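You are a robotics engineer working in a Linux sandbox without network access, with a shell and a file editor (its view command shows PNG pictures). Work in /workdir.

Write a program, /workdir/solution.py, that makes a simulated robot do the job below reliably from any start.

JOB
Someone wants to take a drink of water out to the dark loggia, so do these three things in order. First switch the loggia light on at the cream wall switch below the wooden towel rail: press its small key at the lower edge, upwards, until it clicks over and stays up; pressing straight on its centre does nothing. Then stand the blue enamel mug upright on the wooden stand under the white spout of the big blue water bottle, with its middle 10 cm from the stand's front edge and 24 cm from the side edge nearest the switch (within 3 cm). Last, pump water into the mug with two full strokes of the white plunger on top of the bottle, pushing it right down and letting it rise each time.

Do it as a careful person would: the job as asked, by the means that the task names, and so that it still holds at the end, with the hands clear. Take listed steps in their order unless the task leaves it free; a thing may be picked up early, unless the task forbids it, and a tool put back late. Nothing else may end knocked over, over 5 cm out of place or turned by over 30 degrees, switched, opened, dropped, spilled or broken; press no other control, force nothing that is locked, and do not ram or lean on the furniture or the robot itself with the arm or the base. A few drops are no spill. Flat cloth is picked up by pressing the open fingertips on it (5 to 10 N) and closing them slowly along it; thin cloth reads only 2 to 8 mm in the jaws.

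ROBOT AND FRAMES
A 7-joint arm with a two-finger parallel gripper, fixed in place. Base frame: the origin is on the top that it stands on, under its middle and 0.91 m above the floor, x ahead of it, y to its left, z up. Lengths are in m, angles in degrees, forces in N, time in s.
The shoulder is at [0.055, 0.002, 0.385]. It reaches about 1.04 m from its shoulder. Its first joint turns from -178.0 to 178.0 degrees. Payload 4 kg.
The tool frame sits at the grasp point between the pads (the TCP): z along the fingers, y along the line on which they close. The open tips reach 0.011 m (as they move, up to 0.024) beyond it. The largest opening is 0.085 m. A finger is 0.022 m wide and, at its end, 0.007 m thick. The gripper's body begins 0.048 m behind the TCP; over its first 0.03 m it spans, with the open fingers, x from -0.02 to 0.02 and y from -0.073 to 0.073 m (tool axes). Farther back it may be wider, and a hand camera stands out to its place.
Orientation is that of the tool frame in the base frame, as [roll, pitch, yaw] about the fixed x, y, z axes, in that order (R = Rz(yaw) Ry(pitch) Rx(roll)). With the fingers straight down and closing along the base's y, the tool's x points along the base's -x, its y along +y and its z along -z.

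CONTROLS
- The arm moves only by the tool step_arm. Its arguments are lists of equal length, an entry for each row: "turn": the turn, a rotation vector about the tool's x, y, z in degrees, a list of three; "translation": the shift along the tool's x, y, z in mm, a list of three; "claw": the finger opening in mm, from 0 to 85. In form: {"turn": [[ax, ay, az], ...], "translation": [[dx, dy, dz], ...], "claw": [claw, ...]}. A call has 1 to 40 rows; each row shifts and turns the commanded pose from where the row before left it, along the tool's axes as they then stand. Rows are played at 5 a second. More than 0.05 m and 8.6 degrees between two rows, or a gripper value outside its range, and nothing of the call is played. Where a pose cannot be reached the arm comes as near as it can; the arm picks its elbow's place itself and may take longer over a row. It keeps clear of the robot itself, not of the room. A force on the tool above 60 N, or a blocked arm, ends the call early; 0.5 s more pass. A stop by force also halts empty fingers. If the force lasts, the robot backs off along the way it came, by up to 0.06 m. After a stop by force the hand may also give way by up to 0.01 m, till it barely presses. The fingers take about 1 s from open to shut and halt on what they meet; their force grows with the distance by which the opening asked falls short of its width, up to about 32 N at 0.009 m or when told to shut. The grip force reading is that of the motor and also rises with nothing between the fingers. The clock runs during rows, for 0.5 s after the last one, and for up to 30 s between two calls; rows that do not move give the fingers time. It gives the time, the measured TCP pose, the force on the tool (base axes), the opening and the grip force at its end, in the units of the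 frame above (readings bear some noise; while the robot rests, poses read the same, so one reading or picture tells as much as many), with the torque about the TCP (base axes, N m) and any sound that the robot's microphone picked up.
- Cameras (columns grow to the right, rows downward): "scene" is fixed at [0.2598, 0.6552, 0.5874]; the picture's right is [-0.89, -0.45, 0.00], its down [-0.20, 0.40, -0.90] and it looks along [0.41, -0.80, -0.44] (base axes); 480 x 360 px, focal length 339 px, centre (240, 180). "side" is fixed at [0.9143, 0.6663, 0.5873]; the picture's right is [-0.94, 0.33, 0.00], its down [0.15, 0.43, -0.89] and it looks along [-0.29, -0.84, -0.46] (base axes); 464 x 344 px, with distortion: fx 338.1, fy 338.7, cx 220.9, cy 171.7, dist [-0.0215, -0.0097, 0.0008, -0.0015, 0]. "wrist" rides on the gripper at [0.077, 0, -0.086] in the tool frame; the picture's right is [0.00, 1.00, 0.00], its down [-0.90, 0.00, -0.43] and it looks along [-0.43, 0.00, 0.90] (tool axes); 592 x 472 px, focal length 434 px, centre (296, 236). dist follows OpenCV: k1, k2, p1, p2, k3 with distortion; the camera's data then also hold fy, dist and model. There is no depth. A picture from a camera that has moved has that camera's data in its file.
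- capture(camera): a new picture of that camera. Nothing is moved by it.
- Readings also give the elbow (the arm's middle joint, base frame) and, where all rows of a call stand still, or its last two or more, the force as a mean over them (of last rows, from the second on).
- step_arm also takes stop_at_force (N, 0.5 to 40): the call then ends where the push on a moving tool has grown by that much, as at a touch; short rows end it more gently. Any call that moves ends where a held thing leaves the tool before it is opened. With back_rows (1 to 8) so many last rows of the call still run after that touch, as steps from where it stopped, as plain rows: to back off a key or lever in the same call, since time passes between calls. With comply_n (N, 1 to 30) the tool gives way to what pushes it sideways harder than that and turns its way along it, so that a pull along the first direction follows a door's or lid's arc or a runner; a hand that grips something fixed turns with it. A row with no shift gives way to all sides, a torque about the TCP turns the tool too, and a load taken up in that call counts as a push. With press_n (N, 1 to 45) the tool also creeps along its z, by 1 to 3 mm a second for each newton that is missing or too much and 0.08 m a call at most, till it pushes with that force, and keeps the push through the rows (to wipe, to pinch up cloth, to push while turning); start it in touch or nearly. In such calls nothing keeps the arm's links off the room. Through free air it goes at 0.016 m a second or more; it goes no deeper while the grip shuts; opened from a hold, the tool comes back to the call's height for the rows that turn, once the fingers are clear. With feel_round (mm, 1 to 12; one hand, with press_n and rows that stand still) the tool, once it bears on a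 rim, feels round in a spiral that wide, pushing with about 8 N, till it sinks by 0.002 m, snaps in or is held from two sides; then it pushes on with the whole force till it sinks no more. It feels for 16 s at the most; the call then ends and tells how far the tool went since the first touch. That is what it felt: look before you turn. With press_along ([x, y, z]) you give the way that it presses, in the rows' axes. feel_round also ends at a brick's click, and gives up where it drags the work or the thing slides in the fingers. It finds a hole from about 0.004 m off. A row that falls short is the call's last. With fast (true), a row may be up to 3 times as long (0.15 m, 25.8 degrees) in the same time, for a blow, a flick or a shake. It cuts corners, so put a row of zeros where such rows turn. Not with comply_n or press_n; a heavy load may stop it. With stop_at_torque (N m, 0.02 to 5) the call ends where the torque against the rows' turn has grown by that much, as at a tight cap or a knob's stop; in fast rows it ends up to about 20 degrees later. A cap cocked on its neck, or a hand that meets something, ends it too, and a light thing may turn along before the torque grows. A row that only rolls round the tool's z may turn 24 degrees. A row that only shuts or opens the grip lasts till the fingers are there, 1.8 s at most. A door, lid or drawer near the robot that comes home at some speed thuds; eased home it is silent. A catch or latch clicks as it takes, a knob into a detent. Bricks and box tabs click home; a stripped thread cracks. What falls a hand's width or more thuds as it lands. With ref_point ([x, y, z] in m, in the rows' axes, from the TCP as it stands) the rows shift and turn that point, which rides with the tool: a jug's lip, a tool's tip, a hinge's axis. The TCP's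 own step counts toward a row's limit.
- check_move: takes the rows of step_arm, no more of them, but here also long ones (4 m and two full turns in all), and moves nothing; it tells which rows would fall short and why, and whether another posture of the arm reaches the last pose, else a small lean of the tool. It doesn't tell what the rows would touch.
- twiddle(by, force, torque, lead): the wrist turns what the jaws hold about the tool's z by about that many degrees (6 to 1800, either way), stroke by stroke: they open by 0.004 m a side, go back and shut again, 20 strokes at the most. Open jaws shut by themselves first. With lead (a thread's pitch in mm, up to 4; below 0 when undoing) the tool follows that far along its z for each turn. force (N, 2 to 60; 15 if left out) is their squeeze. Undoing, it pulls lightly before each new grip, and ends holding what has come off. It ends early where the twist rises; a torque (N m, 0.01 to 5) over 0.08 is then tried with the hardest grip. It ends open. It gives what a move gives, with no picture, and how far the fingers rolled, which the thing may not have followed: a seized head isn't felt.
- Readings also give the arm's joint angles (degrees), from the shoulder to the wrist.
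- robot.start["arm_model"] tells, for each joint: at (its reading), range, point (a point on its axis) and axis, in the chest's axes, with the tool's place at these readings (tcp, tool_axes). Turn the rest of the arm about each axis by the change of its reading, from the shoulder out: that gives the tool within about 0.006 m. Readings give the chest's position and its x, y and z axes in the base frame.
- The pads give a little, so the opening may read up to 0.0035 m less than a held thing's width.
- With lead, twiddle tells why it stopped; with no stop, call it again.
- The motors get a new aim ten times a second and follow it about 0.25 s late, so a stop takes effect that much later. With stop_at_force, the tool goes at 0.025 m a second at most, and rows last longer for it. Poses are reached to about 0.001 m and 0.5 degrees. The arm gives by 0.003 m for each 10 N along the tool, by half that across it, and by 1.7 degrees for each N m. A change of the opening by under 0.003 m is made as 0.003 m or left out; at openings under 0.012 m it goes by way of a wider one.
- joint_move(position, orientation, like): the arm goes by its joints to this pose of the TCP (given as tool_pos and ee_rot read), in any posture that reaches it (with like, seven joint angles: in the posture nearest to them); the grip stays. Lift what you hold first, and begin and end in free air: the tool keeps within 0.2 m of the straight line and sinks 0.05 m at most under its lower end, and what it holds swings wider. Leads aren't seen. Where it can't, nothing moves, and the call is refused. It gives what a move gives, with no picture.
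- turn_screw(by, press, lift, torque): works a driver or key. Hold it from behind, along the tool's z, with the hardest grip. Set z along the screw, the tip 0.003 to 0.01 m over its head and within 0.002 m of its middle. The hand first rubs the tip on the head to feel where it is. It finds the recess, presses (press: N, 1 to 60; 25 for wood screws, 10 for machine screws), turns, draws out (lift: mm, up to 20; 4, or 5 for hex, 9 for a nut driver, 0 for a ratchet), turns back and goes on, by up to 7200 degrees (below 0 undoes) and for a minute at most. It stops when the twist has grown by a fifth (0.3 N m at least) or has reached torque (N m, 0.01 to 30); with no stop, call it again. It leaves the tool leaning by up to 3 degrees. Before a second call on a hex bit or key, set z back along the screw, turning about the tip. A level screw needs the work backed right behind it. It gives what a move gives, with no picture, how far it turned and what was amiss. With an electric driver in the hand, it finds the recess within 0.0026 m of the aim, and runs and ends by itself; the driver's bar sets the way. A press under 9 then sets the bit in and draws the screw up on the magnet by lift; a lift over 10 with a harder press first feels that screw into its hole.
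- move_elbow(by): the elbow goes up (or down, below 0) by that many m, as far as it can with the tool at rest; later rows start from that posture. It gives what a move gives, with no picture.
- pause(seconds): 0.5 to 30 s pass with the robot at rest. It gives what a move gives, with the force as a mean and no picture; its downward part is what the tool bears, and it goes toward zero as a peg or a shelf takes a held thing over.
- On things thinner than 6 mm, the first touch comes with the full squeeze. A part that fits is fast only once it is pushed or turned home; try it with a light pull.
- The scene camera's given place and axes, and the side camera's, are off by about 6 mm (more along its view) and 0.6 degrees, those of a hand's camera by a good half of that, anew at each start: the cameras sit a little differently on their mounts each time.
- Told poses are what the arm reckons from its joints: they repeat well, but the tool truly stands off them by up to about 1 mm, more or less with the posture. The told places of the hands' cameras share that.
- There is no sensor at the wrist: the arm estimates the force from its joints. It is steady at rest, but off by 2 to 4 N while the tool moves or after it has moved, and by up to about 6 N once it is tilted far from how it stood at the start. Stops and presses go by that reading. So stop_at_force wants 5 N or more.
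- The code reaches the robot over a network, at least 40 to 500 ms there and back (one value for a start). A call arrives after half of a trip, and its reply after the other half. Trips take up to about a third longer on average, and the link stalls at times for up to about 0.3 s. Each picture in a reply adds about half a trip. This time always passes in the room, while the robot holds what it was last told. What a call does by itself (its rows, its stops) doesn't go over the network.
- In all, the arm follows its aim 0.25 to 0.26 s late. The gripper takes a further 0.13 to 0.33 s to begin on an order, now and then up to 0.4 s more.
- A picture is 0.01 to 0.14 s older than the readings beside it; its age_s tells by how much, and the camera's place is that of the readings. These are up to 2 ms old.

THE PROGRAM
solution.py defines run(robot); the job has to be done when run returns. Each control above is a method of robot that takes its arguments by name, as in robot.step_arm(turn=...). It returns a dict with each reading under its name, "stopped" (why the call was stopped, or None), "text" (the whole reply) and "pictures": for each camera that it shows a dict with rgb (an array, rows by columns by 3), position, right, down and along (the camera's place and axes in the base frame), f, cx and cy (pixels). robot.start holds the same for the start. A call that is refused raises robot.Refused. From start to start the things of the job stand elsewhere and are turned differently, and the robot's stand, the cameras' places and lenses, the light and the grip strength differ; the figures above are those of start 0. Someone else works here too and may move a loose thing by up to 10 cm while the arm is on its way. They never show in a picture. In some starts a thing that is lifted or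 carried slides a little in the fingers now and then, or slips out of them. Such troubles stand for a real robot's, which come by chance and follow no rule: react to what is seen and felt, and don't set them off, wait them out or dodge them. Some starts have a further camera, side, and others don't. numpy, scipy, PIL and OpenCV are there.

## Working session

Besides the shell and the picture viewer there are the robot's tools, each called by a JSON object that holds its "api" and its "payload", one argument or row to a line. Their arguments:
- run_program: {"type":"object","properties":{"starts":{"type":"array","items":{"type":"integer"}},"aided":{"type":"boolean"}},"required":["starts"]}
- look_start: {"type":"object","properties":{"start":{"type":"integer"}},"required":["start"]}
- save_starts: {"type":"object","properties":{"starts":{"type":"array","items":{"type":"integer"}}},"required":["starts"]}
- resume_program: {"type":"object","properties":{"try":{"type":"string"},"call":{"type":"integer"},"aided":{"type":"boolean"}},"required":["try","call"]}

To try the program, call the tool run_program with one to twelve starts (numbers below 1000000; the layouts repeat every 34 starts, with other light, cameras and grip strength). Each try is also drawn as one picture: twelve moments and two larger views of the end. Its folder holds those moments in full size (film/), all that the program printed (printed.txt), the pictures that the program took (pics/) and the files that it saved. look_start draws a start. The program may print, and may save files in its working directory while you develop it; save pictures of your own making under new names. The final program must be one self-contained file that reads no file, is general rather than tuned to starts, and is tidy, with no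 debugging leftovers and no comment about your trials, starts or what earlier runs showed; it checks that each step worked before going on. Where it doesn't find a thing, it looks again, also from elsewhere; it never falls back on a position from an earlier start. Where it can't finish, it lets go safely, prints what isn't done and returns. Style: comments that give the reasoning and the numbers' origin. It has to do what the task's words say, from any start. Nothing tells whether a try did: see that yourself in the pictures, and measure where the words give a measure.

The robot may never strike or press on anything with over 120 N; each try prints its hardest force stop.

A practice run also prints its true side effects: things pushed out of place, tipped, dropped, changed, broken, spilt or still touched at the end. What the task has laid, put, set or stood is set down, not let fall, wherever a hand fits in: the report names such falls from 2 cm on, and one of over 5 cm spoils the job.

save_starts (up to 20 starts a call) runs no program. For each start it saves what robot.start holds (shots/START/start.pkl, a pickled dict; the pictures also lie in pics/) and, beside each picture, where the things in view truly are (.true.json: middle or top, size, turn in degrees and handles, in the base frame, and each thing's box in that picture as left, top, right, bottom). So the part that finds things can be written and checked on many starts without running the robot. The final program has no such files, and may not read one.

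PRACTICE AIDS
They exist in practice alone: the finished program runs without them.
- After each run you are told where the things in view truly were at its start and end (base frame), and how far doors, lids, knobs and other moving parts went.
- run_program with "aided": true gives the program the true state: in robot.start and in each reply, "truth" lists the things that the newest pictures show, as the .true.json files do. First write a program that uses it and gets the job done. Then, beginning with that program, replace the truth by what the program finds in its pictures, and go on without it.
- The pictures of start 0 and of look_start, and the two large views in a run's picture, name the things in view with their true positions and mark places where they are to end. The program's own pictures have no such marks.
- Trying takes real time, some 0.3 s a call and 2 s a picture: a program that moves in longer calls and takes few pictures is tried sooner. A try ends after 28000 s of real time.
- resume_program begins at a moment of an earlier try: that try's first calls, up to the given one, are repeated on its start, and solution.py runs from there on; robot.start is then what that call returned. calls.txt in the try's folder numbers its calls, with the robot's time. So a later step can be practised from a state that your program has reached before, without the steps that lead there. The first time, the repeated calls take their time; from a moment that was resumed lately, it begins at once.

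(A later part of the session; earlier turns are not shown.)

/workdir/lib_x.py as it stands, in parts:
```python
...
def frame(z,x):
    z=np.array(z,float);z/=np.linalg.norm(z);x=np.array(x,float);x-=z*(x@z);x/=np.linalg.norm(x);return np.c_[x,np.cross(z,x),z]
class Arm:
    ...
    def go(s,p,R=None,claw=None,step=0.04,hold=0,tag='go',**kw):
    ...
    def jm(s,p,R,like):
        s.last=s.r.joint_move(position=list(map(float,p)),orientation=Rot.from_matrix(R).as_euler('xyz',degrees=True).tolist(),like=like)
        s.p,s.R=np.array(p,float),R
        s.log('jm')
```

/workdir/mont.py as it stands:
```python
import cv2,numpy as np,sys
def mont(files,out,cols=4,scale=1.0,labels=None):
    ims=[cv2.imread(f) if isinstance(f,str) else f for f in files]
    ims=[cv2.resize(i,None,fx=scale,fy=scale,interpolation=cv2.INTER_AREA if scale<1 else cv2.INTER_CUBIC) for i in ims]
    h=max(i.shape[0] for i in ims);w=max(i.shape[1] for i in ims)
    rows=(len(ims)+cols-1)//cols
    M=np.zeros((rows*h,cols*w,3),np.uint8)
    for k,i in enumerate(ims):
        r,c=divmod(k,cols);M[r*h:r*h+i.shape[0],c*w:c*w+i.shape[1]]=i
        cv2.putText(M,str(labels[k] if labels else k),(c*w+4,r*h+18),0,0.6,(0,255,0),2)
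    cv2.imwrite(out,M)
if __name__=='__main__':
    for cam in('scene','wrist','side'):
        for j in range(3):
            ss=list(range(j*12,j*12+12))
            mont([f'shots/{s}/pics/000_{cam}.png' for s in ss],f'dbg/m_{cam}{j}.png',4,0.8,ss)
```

{"api": "run_program", "payload": {
  "starts": [1,3,4,5,6,7,8,9,10,30],
  "aided": true
}}

```text
start 1: the program ran to its end; ended at 79 s after 44 calls; force stops 0; side effects: none; picture: runs/005_start1/film.png
truly, at the start (base frame, m): loggia light switch middle [0.897, 0.0, 0.288], slid to -0.0 (shut 0.0, open 0.014); blue enamel mug middle [0.477, -0.114, -0.285], turned 0.0 degrees; water pump cup spot top [0.6, -0.123, -0.325], turned 0.0 degrees; water pump plunger middle [0.6, -0.314, 0.073], slid to -0.0 (shut 0.0, open 0.03); used filter cartridge middle [0.13, -0.3, 0.237], turned -180.0 degrees
truly, at the end (base frame, m): loggia light switch middle [0.897, 0.0, 0.302], slid to 0.014 (shut 0.0, open 0.014); blue enamel mug middle [0.606, -0.101, -0.285], turned 68.0 degrees; water pump cup spot top [0.6, -0.123, -0.325], turned 0.0 degrees; water pump plunger middle [0.6, -0.314, 0.073], slid to -0.0 (shut 0.0, open 0.03); used filter cartridge middle [0.13, -0.3, 0.237], turned -180.0 degrees
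truly, parts that move: loggia light switch slides from 0 (shut) to 14 (open) mm: -0 at the start, -0 to 14 on the way, 14 at the end; water pump plunger slides from 0 (shut) to 30 (open) mm: -0 at the start, -0 to 30 on the way, -0 at the end
['stopped', 'text', 'taken', 'truth', 'pictures'] taken
sw [0.876, 0.0002, 0.2846] [5.7, -0.3, -4.7] click
carry 0.0072 None
0.1145 18.3 None; 0.1115 20.4 None; 0.1089 21.7 None; 0.1066 24.7 None; 0.1065 30.9 None; 
off (0, 0.025) target [ 0.6   -0.112 -0.325]

start 3: the program ran to its end; ended at 76 s after 44 calls; force stops 0; side effects: none; picture: runs/005_start3/film.png
truly, at the start (base frame, m): loggia light switch middle [0.846, 0.05, 0.288], slid to -0.0 (shut 0.0, open 0.014); blue enamel mug middle [0.452, -0.05, -0.285], turned 0.0 degrees; water pump cup spot top [0.55, -0.073, -0.325], turned 0.0 degrees; water pump plunger middle [0.575, -0.25, 0.073], slid to -0.0 (shut 0.0, open 0.03); used filter cartridge middle [0.08, -0.25, 0.237], turned -180.0 degrees; painted bread board middle [0.035, -0.406, 0.554], turned 141.0 degrees
truly, at the end (base frame, m): loggia light switch middle [0.846, 0.05, 0.302], slid to 0.014 (shut 0.0, open 0.014); blue enamel mug middle [0.581, -0.087, -0.285], turned 70.0 degrees; water pump cup spot top [0.55, -0.073, -0.325], turned 0.0 degrees; water pump plunger middle [0.575, -0.25, 0.073], slid to -0.0 (shut 0.0, open 0.03); used filter cartridge middle [0.08, -0.25, 0.237], turned -180.0 degrees; pump water bottle middle [0.575, -0.208, -0.13], turned 180.0 degrees
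truly, parts that move: loggia light switch slides from 0 (shut) to 14 (open) mm: -0 at the start, -0 to 14 on the way, 14 at the end; water pump plunger slides from 0 (shut) to 30 (open) mm: -0 at the start, -0 to 30 on the way, -0 at the end
['stopped', 'text', 'taken', 'truth', 'pictures'] taken
sw [0.825, 0.0503, 0.2841] [3.3, -0.4, 0.2] click
carry 0.007 None
0.115 26.4 None; 0.1122 28.1 None; 0.1093 30.2 None; 0.1066 32.5 None; 0.1066 38.3 None; 
off (0, -0.025) target [ 0.575 -0.098 -0.325]

start 4: the program ran to its end; ended at 74 s after 44 calls; force stops 0; side effects: none; picture: runs/005_start4/film.png
truly, at the start (base frame, m): loggia light switch middle [0.896, 0.05, 0.288], slid to -0.0 (shut 0.0, open 0.014); blue enamel mug middle [0.477, -0.068, -0.285], turned 0.0 degrees; water pump cup spot top [0.6, -0.073, -0.325], turned 0.0 degrees; water pump plunger middle [0.6, -0.268, 0.073], slid to -0.0 (shut 0.0, open 0.03); painted bread board middle [0.085, -0.406, 0.554], turned 141.0 degrees; used filter cartridge middle [0.13, -0.25, 0.237], turned -180.0 degrees; drip water filter middle [0.13, -0.266, 0.15], turned -180.0 degrees
truly, at the end (base frame, m): loggia light switch middle [0.896, 0.05, 0.302], slid to 0.014 (shut 0.0, open 0.014); blue enamel mug middle [0.631, -0.079, -0.285], turned 70.0 degrees; water pump cup spot top [0.6, -0.073, -0.325], turned 0.0 degrees; water pump plunger middle [0.6, -0.268, 0.073], slid to -0.0 (shut 0.0, open 0.03); used filter cartridge middle [0.13, -0.25, 0.237], turned -180.0 degrees
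truly, parts that move: loggia light switch slides from 0 (shut) to 14 (open) mm: -0 at the start, -0 to 14 on the way, 14 at the end; water pump plunger slides from 0 (shut) to 30 (open) mm: -0 at the start, -0 to 30 on the way, -0 at the end
['stopped', 'text', 'taken', 'truth', 'pictures'] taken
sw [0.8749, 0.0503, 0.2839] [-3.1, -6.3, -4.4] click
carry 0.0073 None
0.1147 20.0 None; 0.1117 22.1 None; 0.1088 24.2 None; 0.1065 27.1 None; 0.1065 32.7 None; 
off (0.025, 0) target [ 0.625 -0.091 -0.325]

start 5: the program ran to its end; ended at 73 s after 44 calls; force stops 0; side effects: none; picture: runs/005_start5/film.png
truly, at the start (base frame, m): loggia light switch middle [0.946, 0.05, 0.288], slid to -0.0 (shut 0.0, open 0.014); blue enamel mug middle [0.557, -0.05, -0.285], turned 0.0 degrees; water pump cup spot top [0.65, -0.073, -0.325], turned 0.0 degrees; water pump plunger middle [0.68, -0.25, 0.073], slid to -0.0 (shut 0.0, open 0.03)
truly, at the end (base frame, m): loggia light switch middle [0.946, 0.05, 0.302], slid to 0.0139 (shut 0.0, open 0.014); blue enamel mug middle [0.66, -0.061, -0.285], turned 70.0 degrees; water pump cup spot top [0.65, -0.073, -0.325], turned 0.0 degrees; water pump plunger middle [0.68, -0.25, 0.073], slid to -0.0 (shut 0.0, open 0.03); used filter cartridge middle [0.18, -0.25, 0.237], turned -180.0 degrees
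truly, parts that move: loggia light switch slides from 0 (shut) to 14 (open) mm: -0 at the start, -0 to 13.9 on the way, 13.9 at the end; water pump plunger slides from 0 (shut) to 30 (open) mm: -0 at the start, -0 to 30 on the way, -0 at the end
['stopped', 'text', 'taken', 'truth', 'pictures'] taken
sw [0.9252, 0.0499, 0.2848] [2.4, 0.6, 1.5] click
carry 0.0072 None
0.1155 19.9 None; 0.1125 21.9 None; 0.1097 24.5 None; 0.1076 26.6 None; 0.1075 32.2 None; 
off (-0.025, 0) target [ 0.655 -0.073 -0.325]

start 6: the program ran to its end; ended at 74 s after 45 calls; force stops 0; side effects: none; picture: runs/005_start6/film.png
truly, at the start (base frame, m): loggia light switch middle [0.846, 0.0, 0.288], slid to -0.0 (shut 0.0, open 0.014); blue enamel mug middle [0.446, -0.1, -0.285], turned 0.0 degrees; water pump cup spot top [0.55, -0.123, -0.325], turned 0.0 degrees; water pump plunger middle [0.569, -0.3, 0.073], slid to -0.0 (shut 0.0, open 0.03); used filter cartridge middle [0.08, -0.3, 0.237], turned -180.0 degrees; painted bread board middle [0.035, -0.456, 0.554], turned 141.0 degrees
truly, at the end (base frame, m): loggia light switch middle [0.846, 0.0, 0.302], slid to 0.014 (shut 0.0, open 0.014); blue enamel mug middle [0.579, -0.086, -0.285], turned 60.0 degrees; water pump cup spot top [0.55, -0.123, -0.325], turned 0.0 degrees; water pump plunger middle [0.569, -0.3, 0.073], slid to -0.0 (shut 0.0, open 0.03); used filter cartridge middle [0.08, -0.3, 0.237], turned -180.0 degrees; pump water bottle middle [0.569, -0.258, -0.13], turned 180.0 degrees
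truly, parts that move: loggia light switch slides from 0 (shut) to 14 (open) mm: -0 at the start, -0 to 14 on the way, 14 at the end; water pump plunger slides from 0 (shut) to 30 (open) mm: -0 at the start, -0 to 30 on the way, -0 at the end
['stopped', 'text', 'taken', 'truth', 'pictures'] taken
sw [0.8255, -0.0005, 0.2837] [1.2, 2.7, -1.9] click
carry 0.0069 None
0.1157 24.8 None; 0.1127 26.1 None; 0.1102 27.4 None; 0.1075 30.4 None; 0.106 34.4 None; 0.1061 41.3 None; 
off (0, 0.03) target [ 0.569 -0.093 -0.325]

start 7: the program ran to its end; ended at 76 s after 45 calls; force stops 0; side effects: spilled 15 ml or g; something was spilt; picture: runs/005_start7/film.png
truly, at the start (base frame, m): loggia light switch middle [0.897, 0.0, 0.288], slid to -0.0 (shut 0.0, open 0.014); blue enamel mug middle [0.49, -0.1, -0.285], turned 0.0 degrees; water pump cup spot top [0.6, -0.123, -0.325], turned 0.0 degrees; water pump plunger middle [0.613, -0.3, 0.073], slid to -0.0 (shut 0.0, open 0.03)
truly, at the end (base frame, m): loggia light switch middle [0.897, 0.0, 0.302], slid to 0.014 (shut 0.0, open 0.014); blue enamel mug middle [0.617, -0.141, -0.285], turned 71.0 degrees; water pump cup spot top [0.6, -0.123, -0.325], turned 0.0 degrees; water pump plunger middle [0.613, -0.3, 0.073], slid to -0.0 (shut 0.0, open 0.03); used filter cartridge middle [0.13, -0.3, 0.237], turned -180.0 degrees; pump water bottle middle [0.613, -0.258, -0.13], turned 180.0 degrees
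truly, parts that move: loggia light switch slides from 0 (shut) to 14 (open) mm: -0 at the start, -0 to 14 on the way, 14 at the end; water pump plunger slides from 0 (shut) to 30 (open) mm: -0 at the start, -0 to 30 on the way, -0 at the end
['stopped', 'text', 'taken', 'truth', 'pictures'] taken
sw [0.876, 0.0002, 0.2833] [1.1, -0.7, -3.0] click
carry 0.0071 None
0.1167 25.8 None; 0.1141 27.4 None; 0.1118 29.6 None; 0.109 31.7 None; 0.1059 34.0 None; 0.1058 39.0 None; 
off (0, -0.03) target [ 0.613 -0.153 -0.325]

start 8: the program ran to its end; ended at 77 s after 44 calls; force stops 0; side effects: spilled 36 ml or g; something was spilt; picture: runs/005_start8/film.png
truly, at the start (base frame, m): loggia light switch middle [0.897, 0.0, 0.288], slid to -0.0 (shut 0.0, open 0.014); blue enamel mug middle [0.494, -0.1, -0.285], turned 0.0 degrees; water pump cup spot top [0.6, -0.123, -0.325], turned 0.0 degrees; water pump plunger middle [0.617, -0.3, 0.073], slid to -0.0 (shut 0.0, open 0.03); used filter cartridge middle [0.13, -0.3, 0.237], turned -180.0 degrees
truly, at the end (base frame, m): loggia light switch middle [0.897, 0.0, 0.302], slid to 0.014 (shut 0.0, open 0.014); blue enamel mug middle [0.412, -0.083, -0.285], turned -13.0 degrees; water pump cup spot top [0.6, -0.123, -0.325], turned 0.0 degrees; water pump plunger middle [0.617, -0.3, 0.073], slid to -0.0 (shut 0.0, open 0.03); used filter cartridge middle [0.13, -0.3, 0.237], turned -180.0 degrees; pump water bottle middle [0.617, -0.258, -0.13], turned 180.0 degrees
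truly, parts that move: loggia light switch slides from 0 (shut) to 14 (open) mm: -0 at the start, -0 to 14 on the way, 14 at the end; water pump plunger slides from 0 (shut) to 30 (open) mm: -0 at the start, -0 to 30 on the way, -0 at the end
['stopped', 'text', 'taken', 'truth', 'pictures'] taken
sw [0.876, 0.0002, 0.284] [1.8, -3.4, -0.6] click
carry 0.0 None
0.1156 23.9 None; 0.1127 26.3 None; 0.1097 27.9 None; 0.1068 29.9 None; 0.1063 34.6 None; 
off (0, 0.018) target [ 0.617 -0.105 -0.325]

start 9: the program ran to its end; ended at 73 s after 44 calls; force stops 0; side effects: none; picture: runs/005_start9/film.png
truly, at the start (base frame, m): loggia light switch middle [0.896, 0.0, 0.288], slid to -0.0 (shut 0.0, open 0.014); blue enamel mug middle [0.477, -0.081, -0.285], turned 0.0 degrees; water pump cup spot top [0.6, -0.123, -0.325], turned 0.0 degrees; water pump plunger middle [0.6, -0.281, 0.073], slid to -0.0 (shut 0.0, open 0.03); used filter cartridge middle [0.13, -0.3, 0.237], turned -180.0 degrees; painted bread board middle [0.085, -0.456, 0.554], turned 141.0 degrees
truly, at the end (base frame, m): loggia light switch middle [0.896, 0.0, 0.302], slid to 0.014 (shut 0.0, open 0.014); blue enamel mug middle [0.605, -0.111, -0.285], turned 71.0 degrees; water pump cup spot top [0.6, -0.123, -0.325], turned 0.0 degrees; water pump plunger middle [0.6, -0.281, 0.073], slid to -0.0 (shut 0.0, open 0.03); used filter cartridge middle [0.13, -0.3, 0.237], turned -180.0 degrees; pump water bottle middle [0.6, -0.239, -0.13], turned 180.0 degrees
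truly, parts that move: loggia light switch slides from 0 (shut) to 14 (open) mm: -0 at the start, -0 to 14 on the way, 14 at the end; water pump plunger slides from 0 (shut) to 30 (open) mm: -0 at the start, -0 to 30 on the way, -0 at the end
['stopped', 'text', 'taken', 'truth', 'pictures'] taken
sw [0.8751, 0.0003, 0.284] [1.0, 1.6, -4.5] click
carry 0.0071 None
0.1149 25.0 None; 0.1122 27.7 None; 0.1094 28.0 None; 0.1068 30.2 None; 0.1067 36.5 None; 
off (0, -0.018) target [ 0.6   -0.122 -0.325]

start 10: the program ran to its end; ended at 83 s after 45 calls; force stops 0; side effects: spilled 36 ml or g; something was spilt; picture: runs/005_start10/film.png
truly, at the start (base frame, m): loggia light switch middle [0.896, 0.0, 0.288], slid to -0.0 (shut 0.0, open 0.014); blue enamel mug middle [0.477, -0.112, -0.285], turned 0.0 degrees; water pump cup spot top [0.6, -0.123, -0.325], turned 0.0 degrees; water pump plunger middle [0.6, -0.312, 0.073], slid to -0.0 (shut 0.0, open 0.03)
truly, at the end (base frame, m): loggia light switch middle [0.896, 0.0, 0.302], slid to 0.014 (shut 0.0, open 0.014); blue enamel mug middle [0.441, -0.1, -0.285], turned 68.0 degrees; water pump cup spot top [0.6, -0.123, -0.325], turned 0.0 degrees; water pump plunger middle [0.6, -0.312, 0.073], slid to -0.0 (shut 0.0, open 0.03); used filter cartridge middle [0.13, -0.3, 0.237], turned -180.0 degrees; pump water bottle middle [0.6, -0.27, -0.13], turned 180.0 degrees
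truly, parts that move: loggia light switch slides from 0 (shut) to 14 (open) mm: -0 at the start, -0 to 14 on the way, 14 at the end; water pump plunger slides from 0 (shut) to 30 (open) mm: -0 at the start, -0 to 30 on the way, -0 at the end
['stopped', 'text', 'taken', 'truth', 'pictures'] taken
sw [0.875, 0.0001, 0.2844] [0.3, -0.6, -1.6] click
carry 0.0 None
0.1164 24.5 None; 0.1135 26.7 None; 0.111 28.6 None; 0.108 31.6 None; 0.1066 35.2 None; 0.1068 41.3 None; 
off (-0.029, 0) target [ 0.571 -0.135 -0.325]

start 30: the program ran to its end; ended at 72 s after 43 calls; force stops 0; side effects: none; picture: runs/005_start30/film.png
truly, at the start (base frame, m): loggia light switch middle [0.896, 0.0, 0.288], slid to -0.0 (shut 0.0, open 0.014); blue enamel mug middle [0.499, -0.1, -0.285], turned 0.0 degrees; water pump cup spot top [0.6, -0.123, -0.325], turned 0.0 degrees; water pump plunger middle [0.622, -0.3, 0.073], slid to -0.0 (shut 0.0, open 0.03); painted bread board middle [0.085, -0.456, 0.554], turned 141.0 degrees; used filter cartridge middle [0.13, -0.3, 0.237], turned -180.0 degrees; drip water filter middle [0.13, -0.316, 0.15], turned -180.0 degrees; green jug middle [0.111, -0.289, 0.075], turned 150.0 degrees
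truly, at the end (base frame, m): loggia light switch middle [0.896, 0.0, 0.302], slid to 0.014 (shut 0.0, open 0.014); blue enamel mug middle [0.628, -0.114, -0.285], turned 75.0 degrees; water pump cup spot top [0.6, -0.123, -0.325], turned 0.0 degrees; water pump plunger middle [0.622, -0.3, 0.073], slid to -0.0 (shut 0.0, open 0.03); used filter cartridge middle [0.13, -0.3, 0.237], turned -180.0 degrees; pump water bottle middle [0.622, -0.258, -0.13], turned -180.0 degrees
truly, parts that move: loggia light switch slides from 0 (shut) to 14 (open) mm: -0 at the start, -0 to 14 on the way, 14 at the end; water pump plunger slides from 0 (shut) to 30 (open) mm: -0 at the start, -0 to 30 on the way, -0 at the end
['stopped', 'text', 'taken', 'truth', 'pictures'] taken
sw [0.8751, -0.0006, 0.2837] [-3.7, -1.6, -2.5] click
carry 0.0048 None
0.1124 16.5 None; 0.1094 18.4 None; 0.1066 20.0 None; 0.1063 26.1 None; 
off (0, 0) target [ 0.622 -0.123 -0.325]
```

```bash
cd /workdir; python3 -c "
from mont import mont;import glob
F=[]
for s in (8,10,30,6):
    f=sorted(glob.glob(f'runs/005_start{s}/pics/*wrist.png'))[1:]
    F+=[f[i] for i in (1,4,5,6,8)]
print(f)
mont(F,'dbg/a.png',5,0.6,[x[9:].replace('/pics','') for x in F])"
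```

```text
['runs/005_start6/pics/004_wrist.png', 'runs/005_start6/pics/006_wrist.png', 'runs/005_start6/pics/009_wrist.png', 'runs/005_start6/pics/015_wrist.png', 'runs/005_start6/pics/019_wrist.png', 'runs/005_start6/pics/023_wrist.png', 'runs/005_start6/pics/030_wrist.png', 'runs/005_start6/pics/036_wrist.png', 'runs/005_start6/pics/040_wrist.png', 'runs/005_start6/pics/043_wrist.png', 'runs/005_start6/pics/056_wrist.png']
```

View /workdir/dbg/a.png

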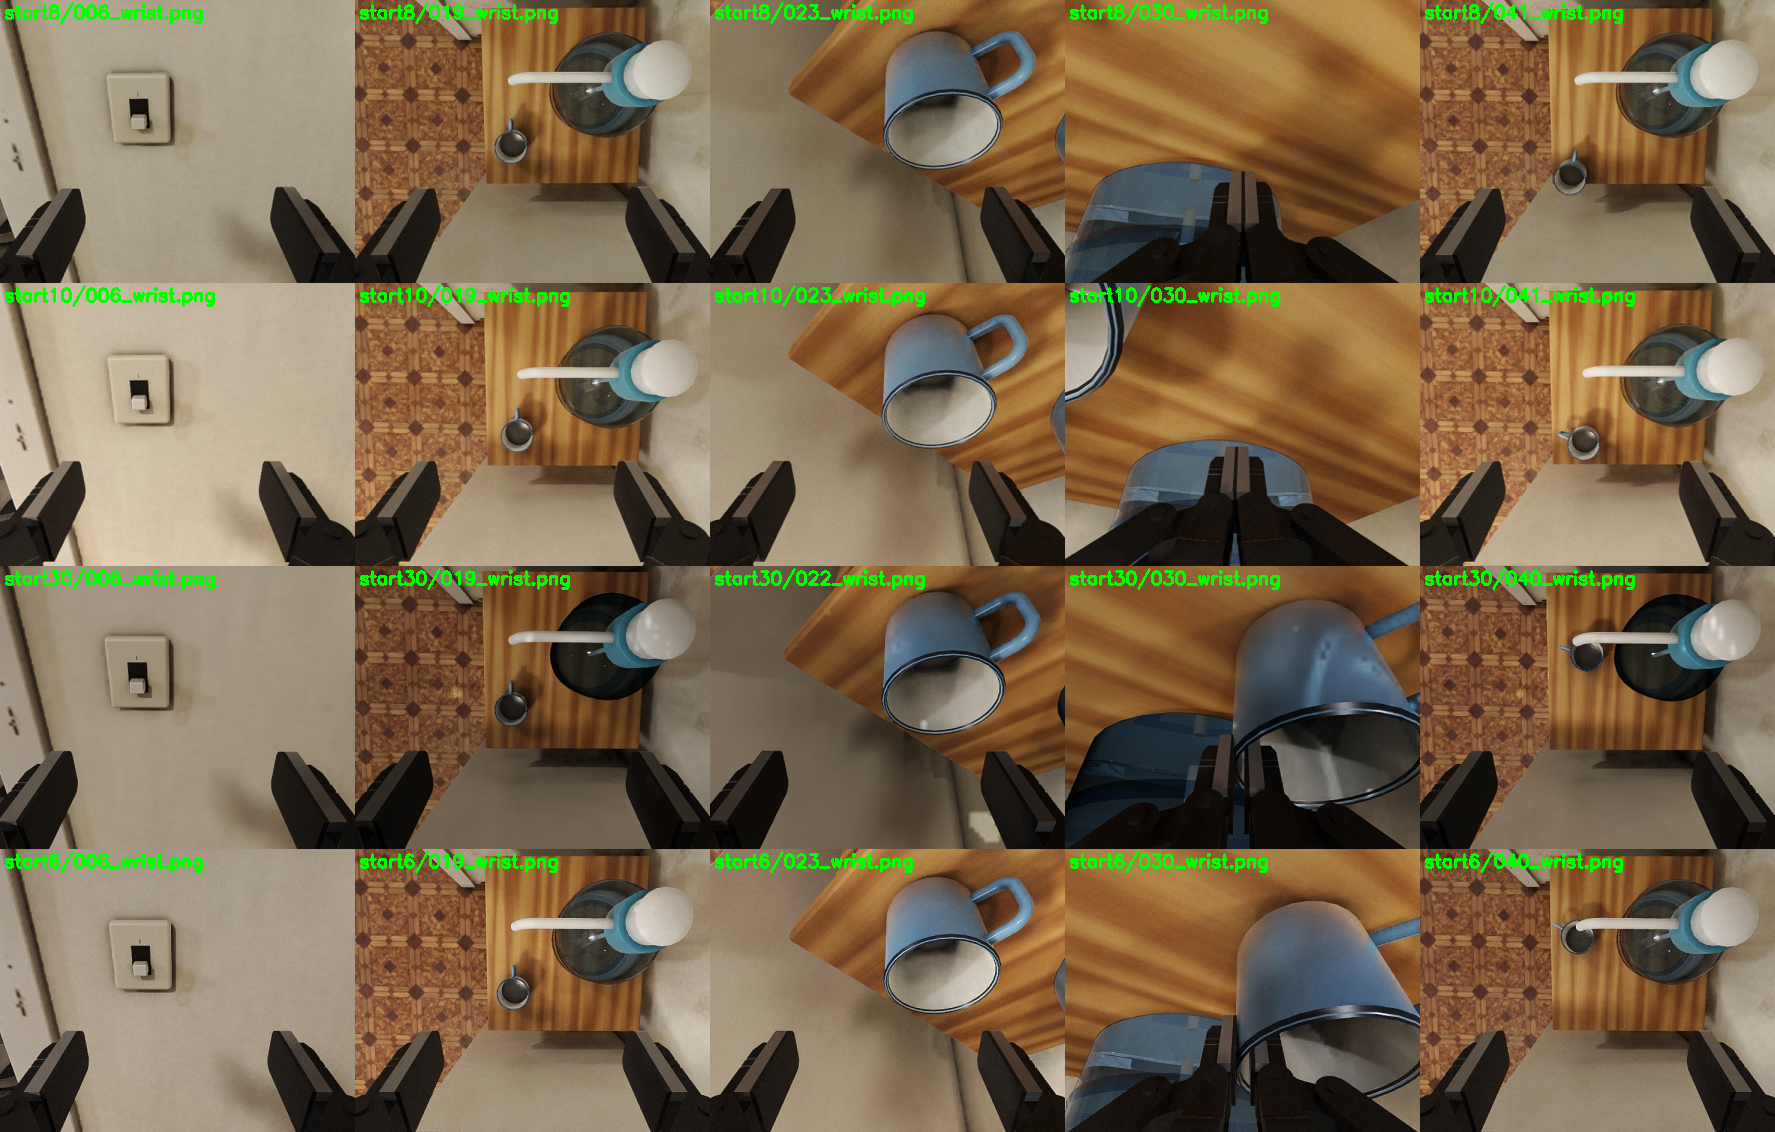

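```bash
cd /workdir; sed -n 14,30p runs/005_start8/calls.txt | tr '\n' ';'; echo; sed -n 14,30p runs/005_start10/calls.txt | tr '\n' ';'; cp solution.py aided1.py; cat lib_x.py > solution.py; cat >> solution.py <<'E'
def lean(az,a=25):
    a=np.radians(a);d=np.array([np.cos(np.radians(az)),np.sin(np.radians(az)),0])
    return frame(-d*np.sin(a)-[0,0,np.cos(a)],d)
def run(robot):
    robot.start.update(robot.pause(seconds=.5))
    A=Arm(robot)
    def c():
        r=robot.capture(camera='wrist')
        print('   ',[(t['centre'],t['yaw'],t['tilt']) for t in r['truth'] if 'mug' in t['name']])
    L=lean(45);A.R=L;g=A.p+L[:,2]*.09
    A.go(g-L[:,2]*.05,L,claw=40,hold=3);c()
    A.go(g,L,step=.015,hold=1);c()
    A.go(g,L,claw=0,hold=1,tag='shut');c()
    A.go(g+[0,0,.015],step=.005,hold=1,tag='lift');c()
    for i in range(1,5):
        A.go(g+[.025*i,-.01*i,.015],lean(45+18*i),step=.015,tag='carry');c()
E
```

```text
14 28.8 s step_arm;15 29.1 s capture;16 31.6 s step_arm;17 34.3 s step_arm;18 34.5 s capture;19 36.7 s step_arm;20 38.5 s step_arm;21 40.4 s step_arm;22 42.3 s step_arm;23 45.3 s step_arm;24 45.5 s capture;25 48.6 s step_arm;26 50.7 s step_arm;27 52.1 s step_arm;28 53.8 s step_arm;29 54.0 s capture;30 56.9 s step_arm;
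14 28.9 s step_arm;15 29.2 s capture;16 31.8 s step_arm;17 34.6 s step_arm;18 34.9 s capture;19 37.2 s step_arm;20 39.0 s step_arm;21 41.0 s step_arm;22 42.5 s step_arm;23 45.5 s step_arm;24 45.8 s capture;25 49.0 s step_arm;26 51.1 s step_arm;27 52.6 s step_arm;28 54.4 s step_arm;29 54.7 s capture;30 58.4 s step_arm;
```

{"api": "resume_program", "payload": {
  "try": "005_start8",
  "call": 18,
  "aided": true
}}

```text
start 8: the program ran to its end; ended at 53 s after 17 calls; force stops 0; side effects: none; picture: runs/006_start8/film.png
truly, at the start (base frame, m): loggia light switch middle [0.897, 0.0, 0.288], slid to -0.0 (shut 0.0, open 0.014); blue enamel mug middle [0.494, -0.1, -0.285], turned 0.0 degrees; water pump cup spot top [0.6, -0.123, -0.325], turned 0.0 degrees; water pump plunger middle [0.617, -0.3, 0.073], slid to -0.0 (shut 0.0, open 0.03); used filter cartridge middle [0.13, -0.3, 0.237], turned -180.0 degrees
truly, at the end (base frame, m): loggia light switch middle [0.897, 0.0, 0.302], slid to 0.014 (shut 0.0, open 0.014); blue enamel mug middle [0.457, -0.1, -0.285], turned -19.0 degrees; water pump cup spot top [0.6, -0.123, -0.325], turned 0.0 degrees; water pump plunger middle [0.617, -0.3, 0.073], slid to -0.0 (shut 0.0, open 0.03); pump water bottle middle [0.617, -0.258, -0.13], turned -180.0 degrees; lemonade bottle middle [0.559, -0.114, -0.622], turned 170.0 degrees; lemonade bottle middle [0.472, -0.113, -0.622], turned -179.0 degrees; lemonade bottle middle [0.562, -0.202, -0.622], turned 172.0 degrees; lemonade bottle middle [0.645, -0.115, -0.622], turned -176.0 degrees; lemonade bottle middle [0.467, -0.199, -0.622], turned 170.0 degrees; lemonade bottle middle [0.647, -0.199, -0.622], turned 169.0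 degrees; lemonade bottle middle [0.734, -0.116, -0.622], turned -173.0 degrees
truly, parts that move: loggia light switch slides from 0 (shut) to 14 (open) mm: -0 at the start, -0 to 14 on the way, 14 at the end; water pump plunger slides from 0 (shut) to 30 (open) mm: -0 at the start, -0 to -0 on the way, -0 at the end
go 37.6 [0.4641, -0.0575, -0.2036] err [-0.1  0.1  0.1] F [0.0, -0.3, 0.8] w 0.0404 0.0 [ 5 90  2 76 23 36 19] None ['mean force: [0.21, -0.35, 0.76]']
    [([0.434, -0.088, -0.285], 0.0, 0)]
go 40.5 [0.4607, -0.0675, -0.2293] err [11.4  5.  19.7] F [0.4, 7.7, 42.4] w 0.0472 23.5 [ 5 94  3 73 23 34 19] None []
    [([0.44, -0.095, -0.284], -3.0, 5)]
shut 43.7 [0.469, -0.0779, -0.2268] err [19.7 -5.4 22.2] F [-0.9, -1.2, 1.7] w 0.0 0.0 [ 6 94  4 72 24 36 18] stopped in row 2: the held thing left the tool; the commanded pose is now the measured one ['mean force: [4.48, -0.21, 41.28]', 'stopped in row 2: the held thing left the tool; the commanded pose is now the measured one']
    [([0.431, -0.093, -0.285], -5.0, 0)]
lift 45.2 [0.4659, -0.0766, -0.2272] err [16.6 -4.1  6.8] F [0.0, -1.6, 1.4] w 0.0 0.1 [ 6 94  4 72 24 35 18] stopped in row 1: the held thing left the tool; the commanded pose is now the measured one ['stopped in row 1: the held thing left the tool; the commanded pose is now the measured one']
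    [([0.428, -0.092, -0.285], -4.0, 0)]
carry 47.0 [0.4758, -0.082, -0.2338] err [1.5 0.5 0.2] F [0.4, -1.4, 3.7] w 0.0 0.0 [ 8 94  6 76 31 28 25] None []
    [([0.431, -0.094, -0.284], -5.0, 4)]
carry 48.7 [0.4991, -0.0924, -0.2335] err [-0.2  0.1  0.5] F [-0.7, -1.1, 1.2] w 0.0 0.1 [12 94 11 79 40 20 31] None []
    [([0.454, -0.1, -0.285], -14.0, 0)]
carry 50.4 [0.5244, -0.1018, -0.2339] err [0.1 0.7 0.1] F [-0.1, -2.4, 0.4] w 0.0 0.1 [16 95 18 83 48  9 35] None []
    [([0.457, -0.1, -0.285], -19.0, 0)]
carry 52.1 [0.5499, -0.1124, -0.234] err [ 0.6  0.1 -0. ] F [1.1, -1.9, 0.9] w 0.0 0.0 [24 99 32 86 51 -9 37] None []
    [([0.457, -0.1, -0.285], -19.0, 0)]
```

{"api": "resume_program", "payload": {
  "try": "005_start10",
  "call": 18,
  "aided": true
}}

```text
start 10: the program ran to its end; ended at 53 s after 17 calls; force stops 0; side effects: none; picture: runs/007_start10/film.png
truly, at the start (base frame, m): loggia light switch middle [0.896, 0.0, 0.288], slid to -0.0 (shut 0.0, open 0.014); blue enamel mug middle [0.477, -0.112, -0.285], turned 0.0 degrees; water pump cup spot top [0.6, -0.123, -0.325], turned 0.0 degrees; water pump plunger middle [0.6, -0.312, 0.073], slid to -0.0 (shut 0.0, open 0.03)
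truly, at the end (base frame, m): loggia light switch middle [0.896, 0.0, 0.302], slid to 0.014 (shut 0.0, open 0.014); blue enamel mug middle [0.521, -0.115, -0.285], turned 50.0 degrees; water pump cup spot top [0.6, -0.123, -0.325], turned 0.0 degrees; water pump plunger middle [0.6, -0.312, 0.073], slid to -0.0 (shut 0.0, open 0.03); pump water bottle middle [0.6, -0.27, -0.13], turned -180.0 degrees; lemonade bottle middle [0.559, -0.114, -0.622], turned 170.0 degrees; lemonade bottle middle [0.472, -0.113, -0.622], turned -179.0 degrees; lemonade bottle middle [0.562, -0.202, -0.622], turned 172.0 degrees; lemonade bottle middle [0.467, -0.199, -0.622], turned 170.0 degrees; lemonade bottle middle [0.645, -0.115, -0.622], turned -176.0 degrees; lemonade bottle middle [0.647, -0.199, -0.622], turned 169.0 degrees
truly, parts that move: loggia light switch slides from 0 (shut) to 14 (open) mm: -0 at the start, -0 to 14 on the way, 14 at the end; water pump plunger slides from 0 (shut) to 30 (open) mm: -0 at the start, -0 to -0 on the way, -0 at the end
go 38.6 [0.4468, -0.0696, -0.2037] err [-0.1 -0.3  0.2] F [0.1, 1.4, -0.9] w 0.04 0.1 [ 5 90  3 80 24 32 18] None ['mean force: [0.14, 1.16, -1.17]']
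    [([0.45, -0.068, -0.285], 1.0, 0)]
go 40.8 [0.4478, -0.0899, -0.2319] err [15.8 -5.7 17.3] F [5.8, -6.5, 32.8] w 0.0428 8.8 [ 5 93  6 78 25 28 15] None []
    [([0.456, -0.078, -0.28], 1.0, 13)]
shut 43.2 [0.4519, -0.0889, -0.2267] err [19.9 -4.7 22.5] F [8.4, -4.4, 43.5] w 0.0 26.6 [ 4 93  5 77 25 30 17] None ['mean force: [7.69, -5.01, 40.71]']
    [([0.448, -0.068, -0.285], 1.0, 0)]
lift 45.4 [0.4399, -0.0851, -0.2263] err [ 7.9 -0.9  7.9] F [5.0, 0.2, 16.7] w 0.0 26.7 [ 4 93  5 78 25 30 18] None []
    [([0.436, -0.065, -0.285], 1.0, 0)]
carry 47.3 [0.4571, -0.0937, -0.2346] err [ 0.1  0.5 -0.4] F [1.1, -0.1, -1.3] w 0.0 25.9 [ 8 94  7 80 33 25 24] None []
    [([0.45, -0.085, -0.285], 12.0, 0)]
carry 49.1 [0.4819, -0.104, -0.2341] err [-0.1  0.2  0.1] F [0.7, 1.8, 0.3] w 0.0 26.0 [12 94 12 82 41 17 29] None []
    [([0.472, -0.097, -0.285], 28.0, 0)]
carry 51.0 [0.5068, -0.1142, -0.2339] err [-0.2 -0.   0.3] F [-0.4, 0.9, -1.1] w 0.0 26.9 [18 96 22 86 48  4 32] None []
    [([0.496, -0.108, -0.285], 40.0, 0)]
carry 52.9 [0.5323, -0.1239, -0.2336] err [0.3 0.3 0.6] F [0.7, -0.4, -2.4] w 0.0 26.1 [ 26 101  36  89  49 -14  37] None []
    [([0.521, -0.115, -0.285], 50.0, 0)]
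```

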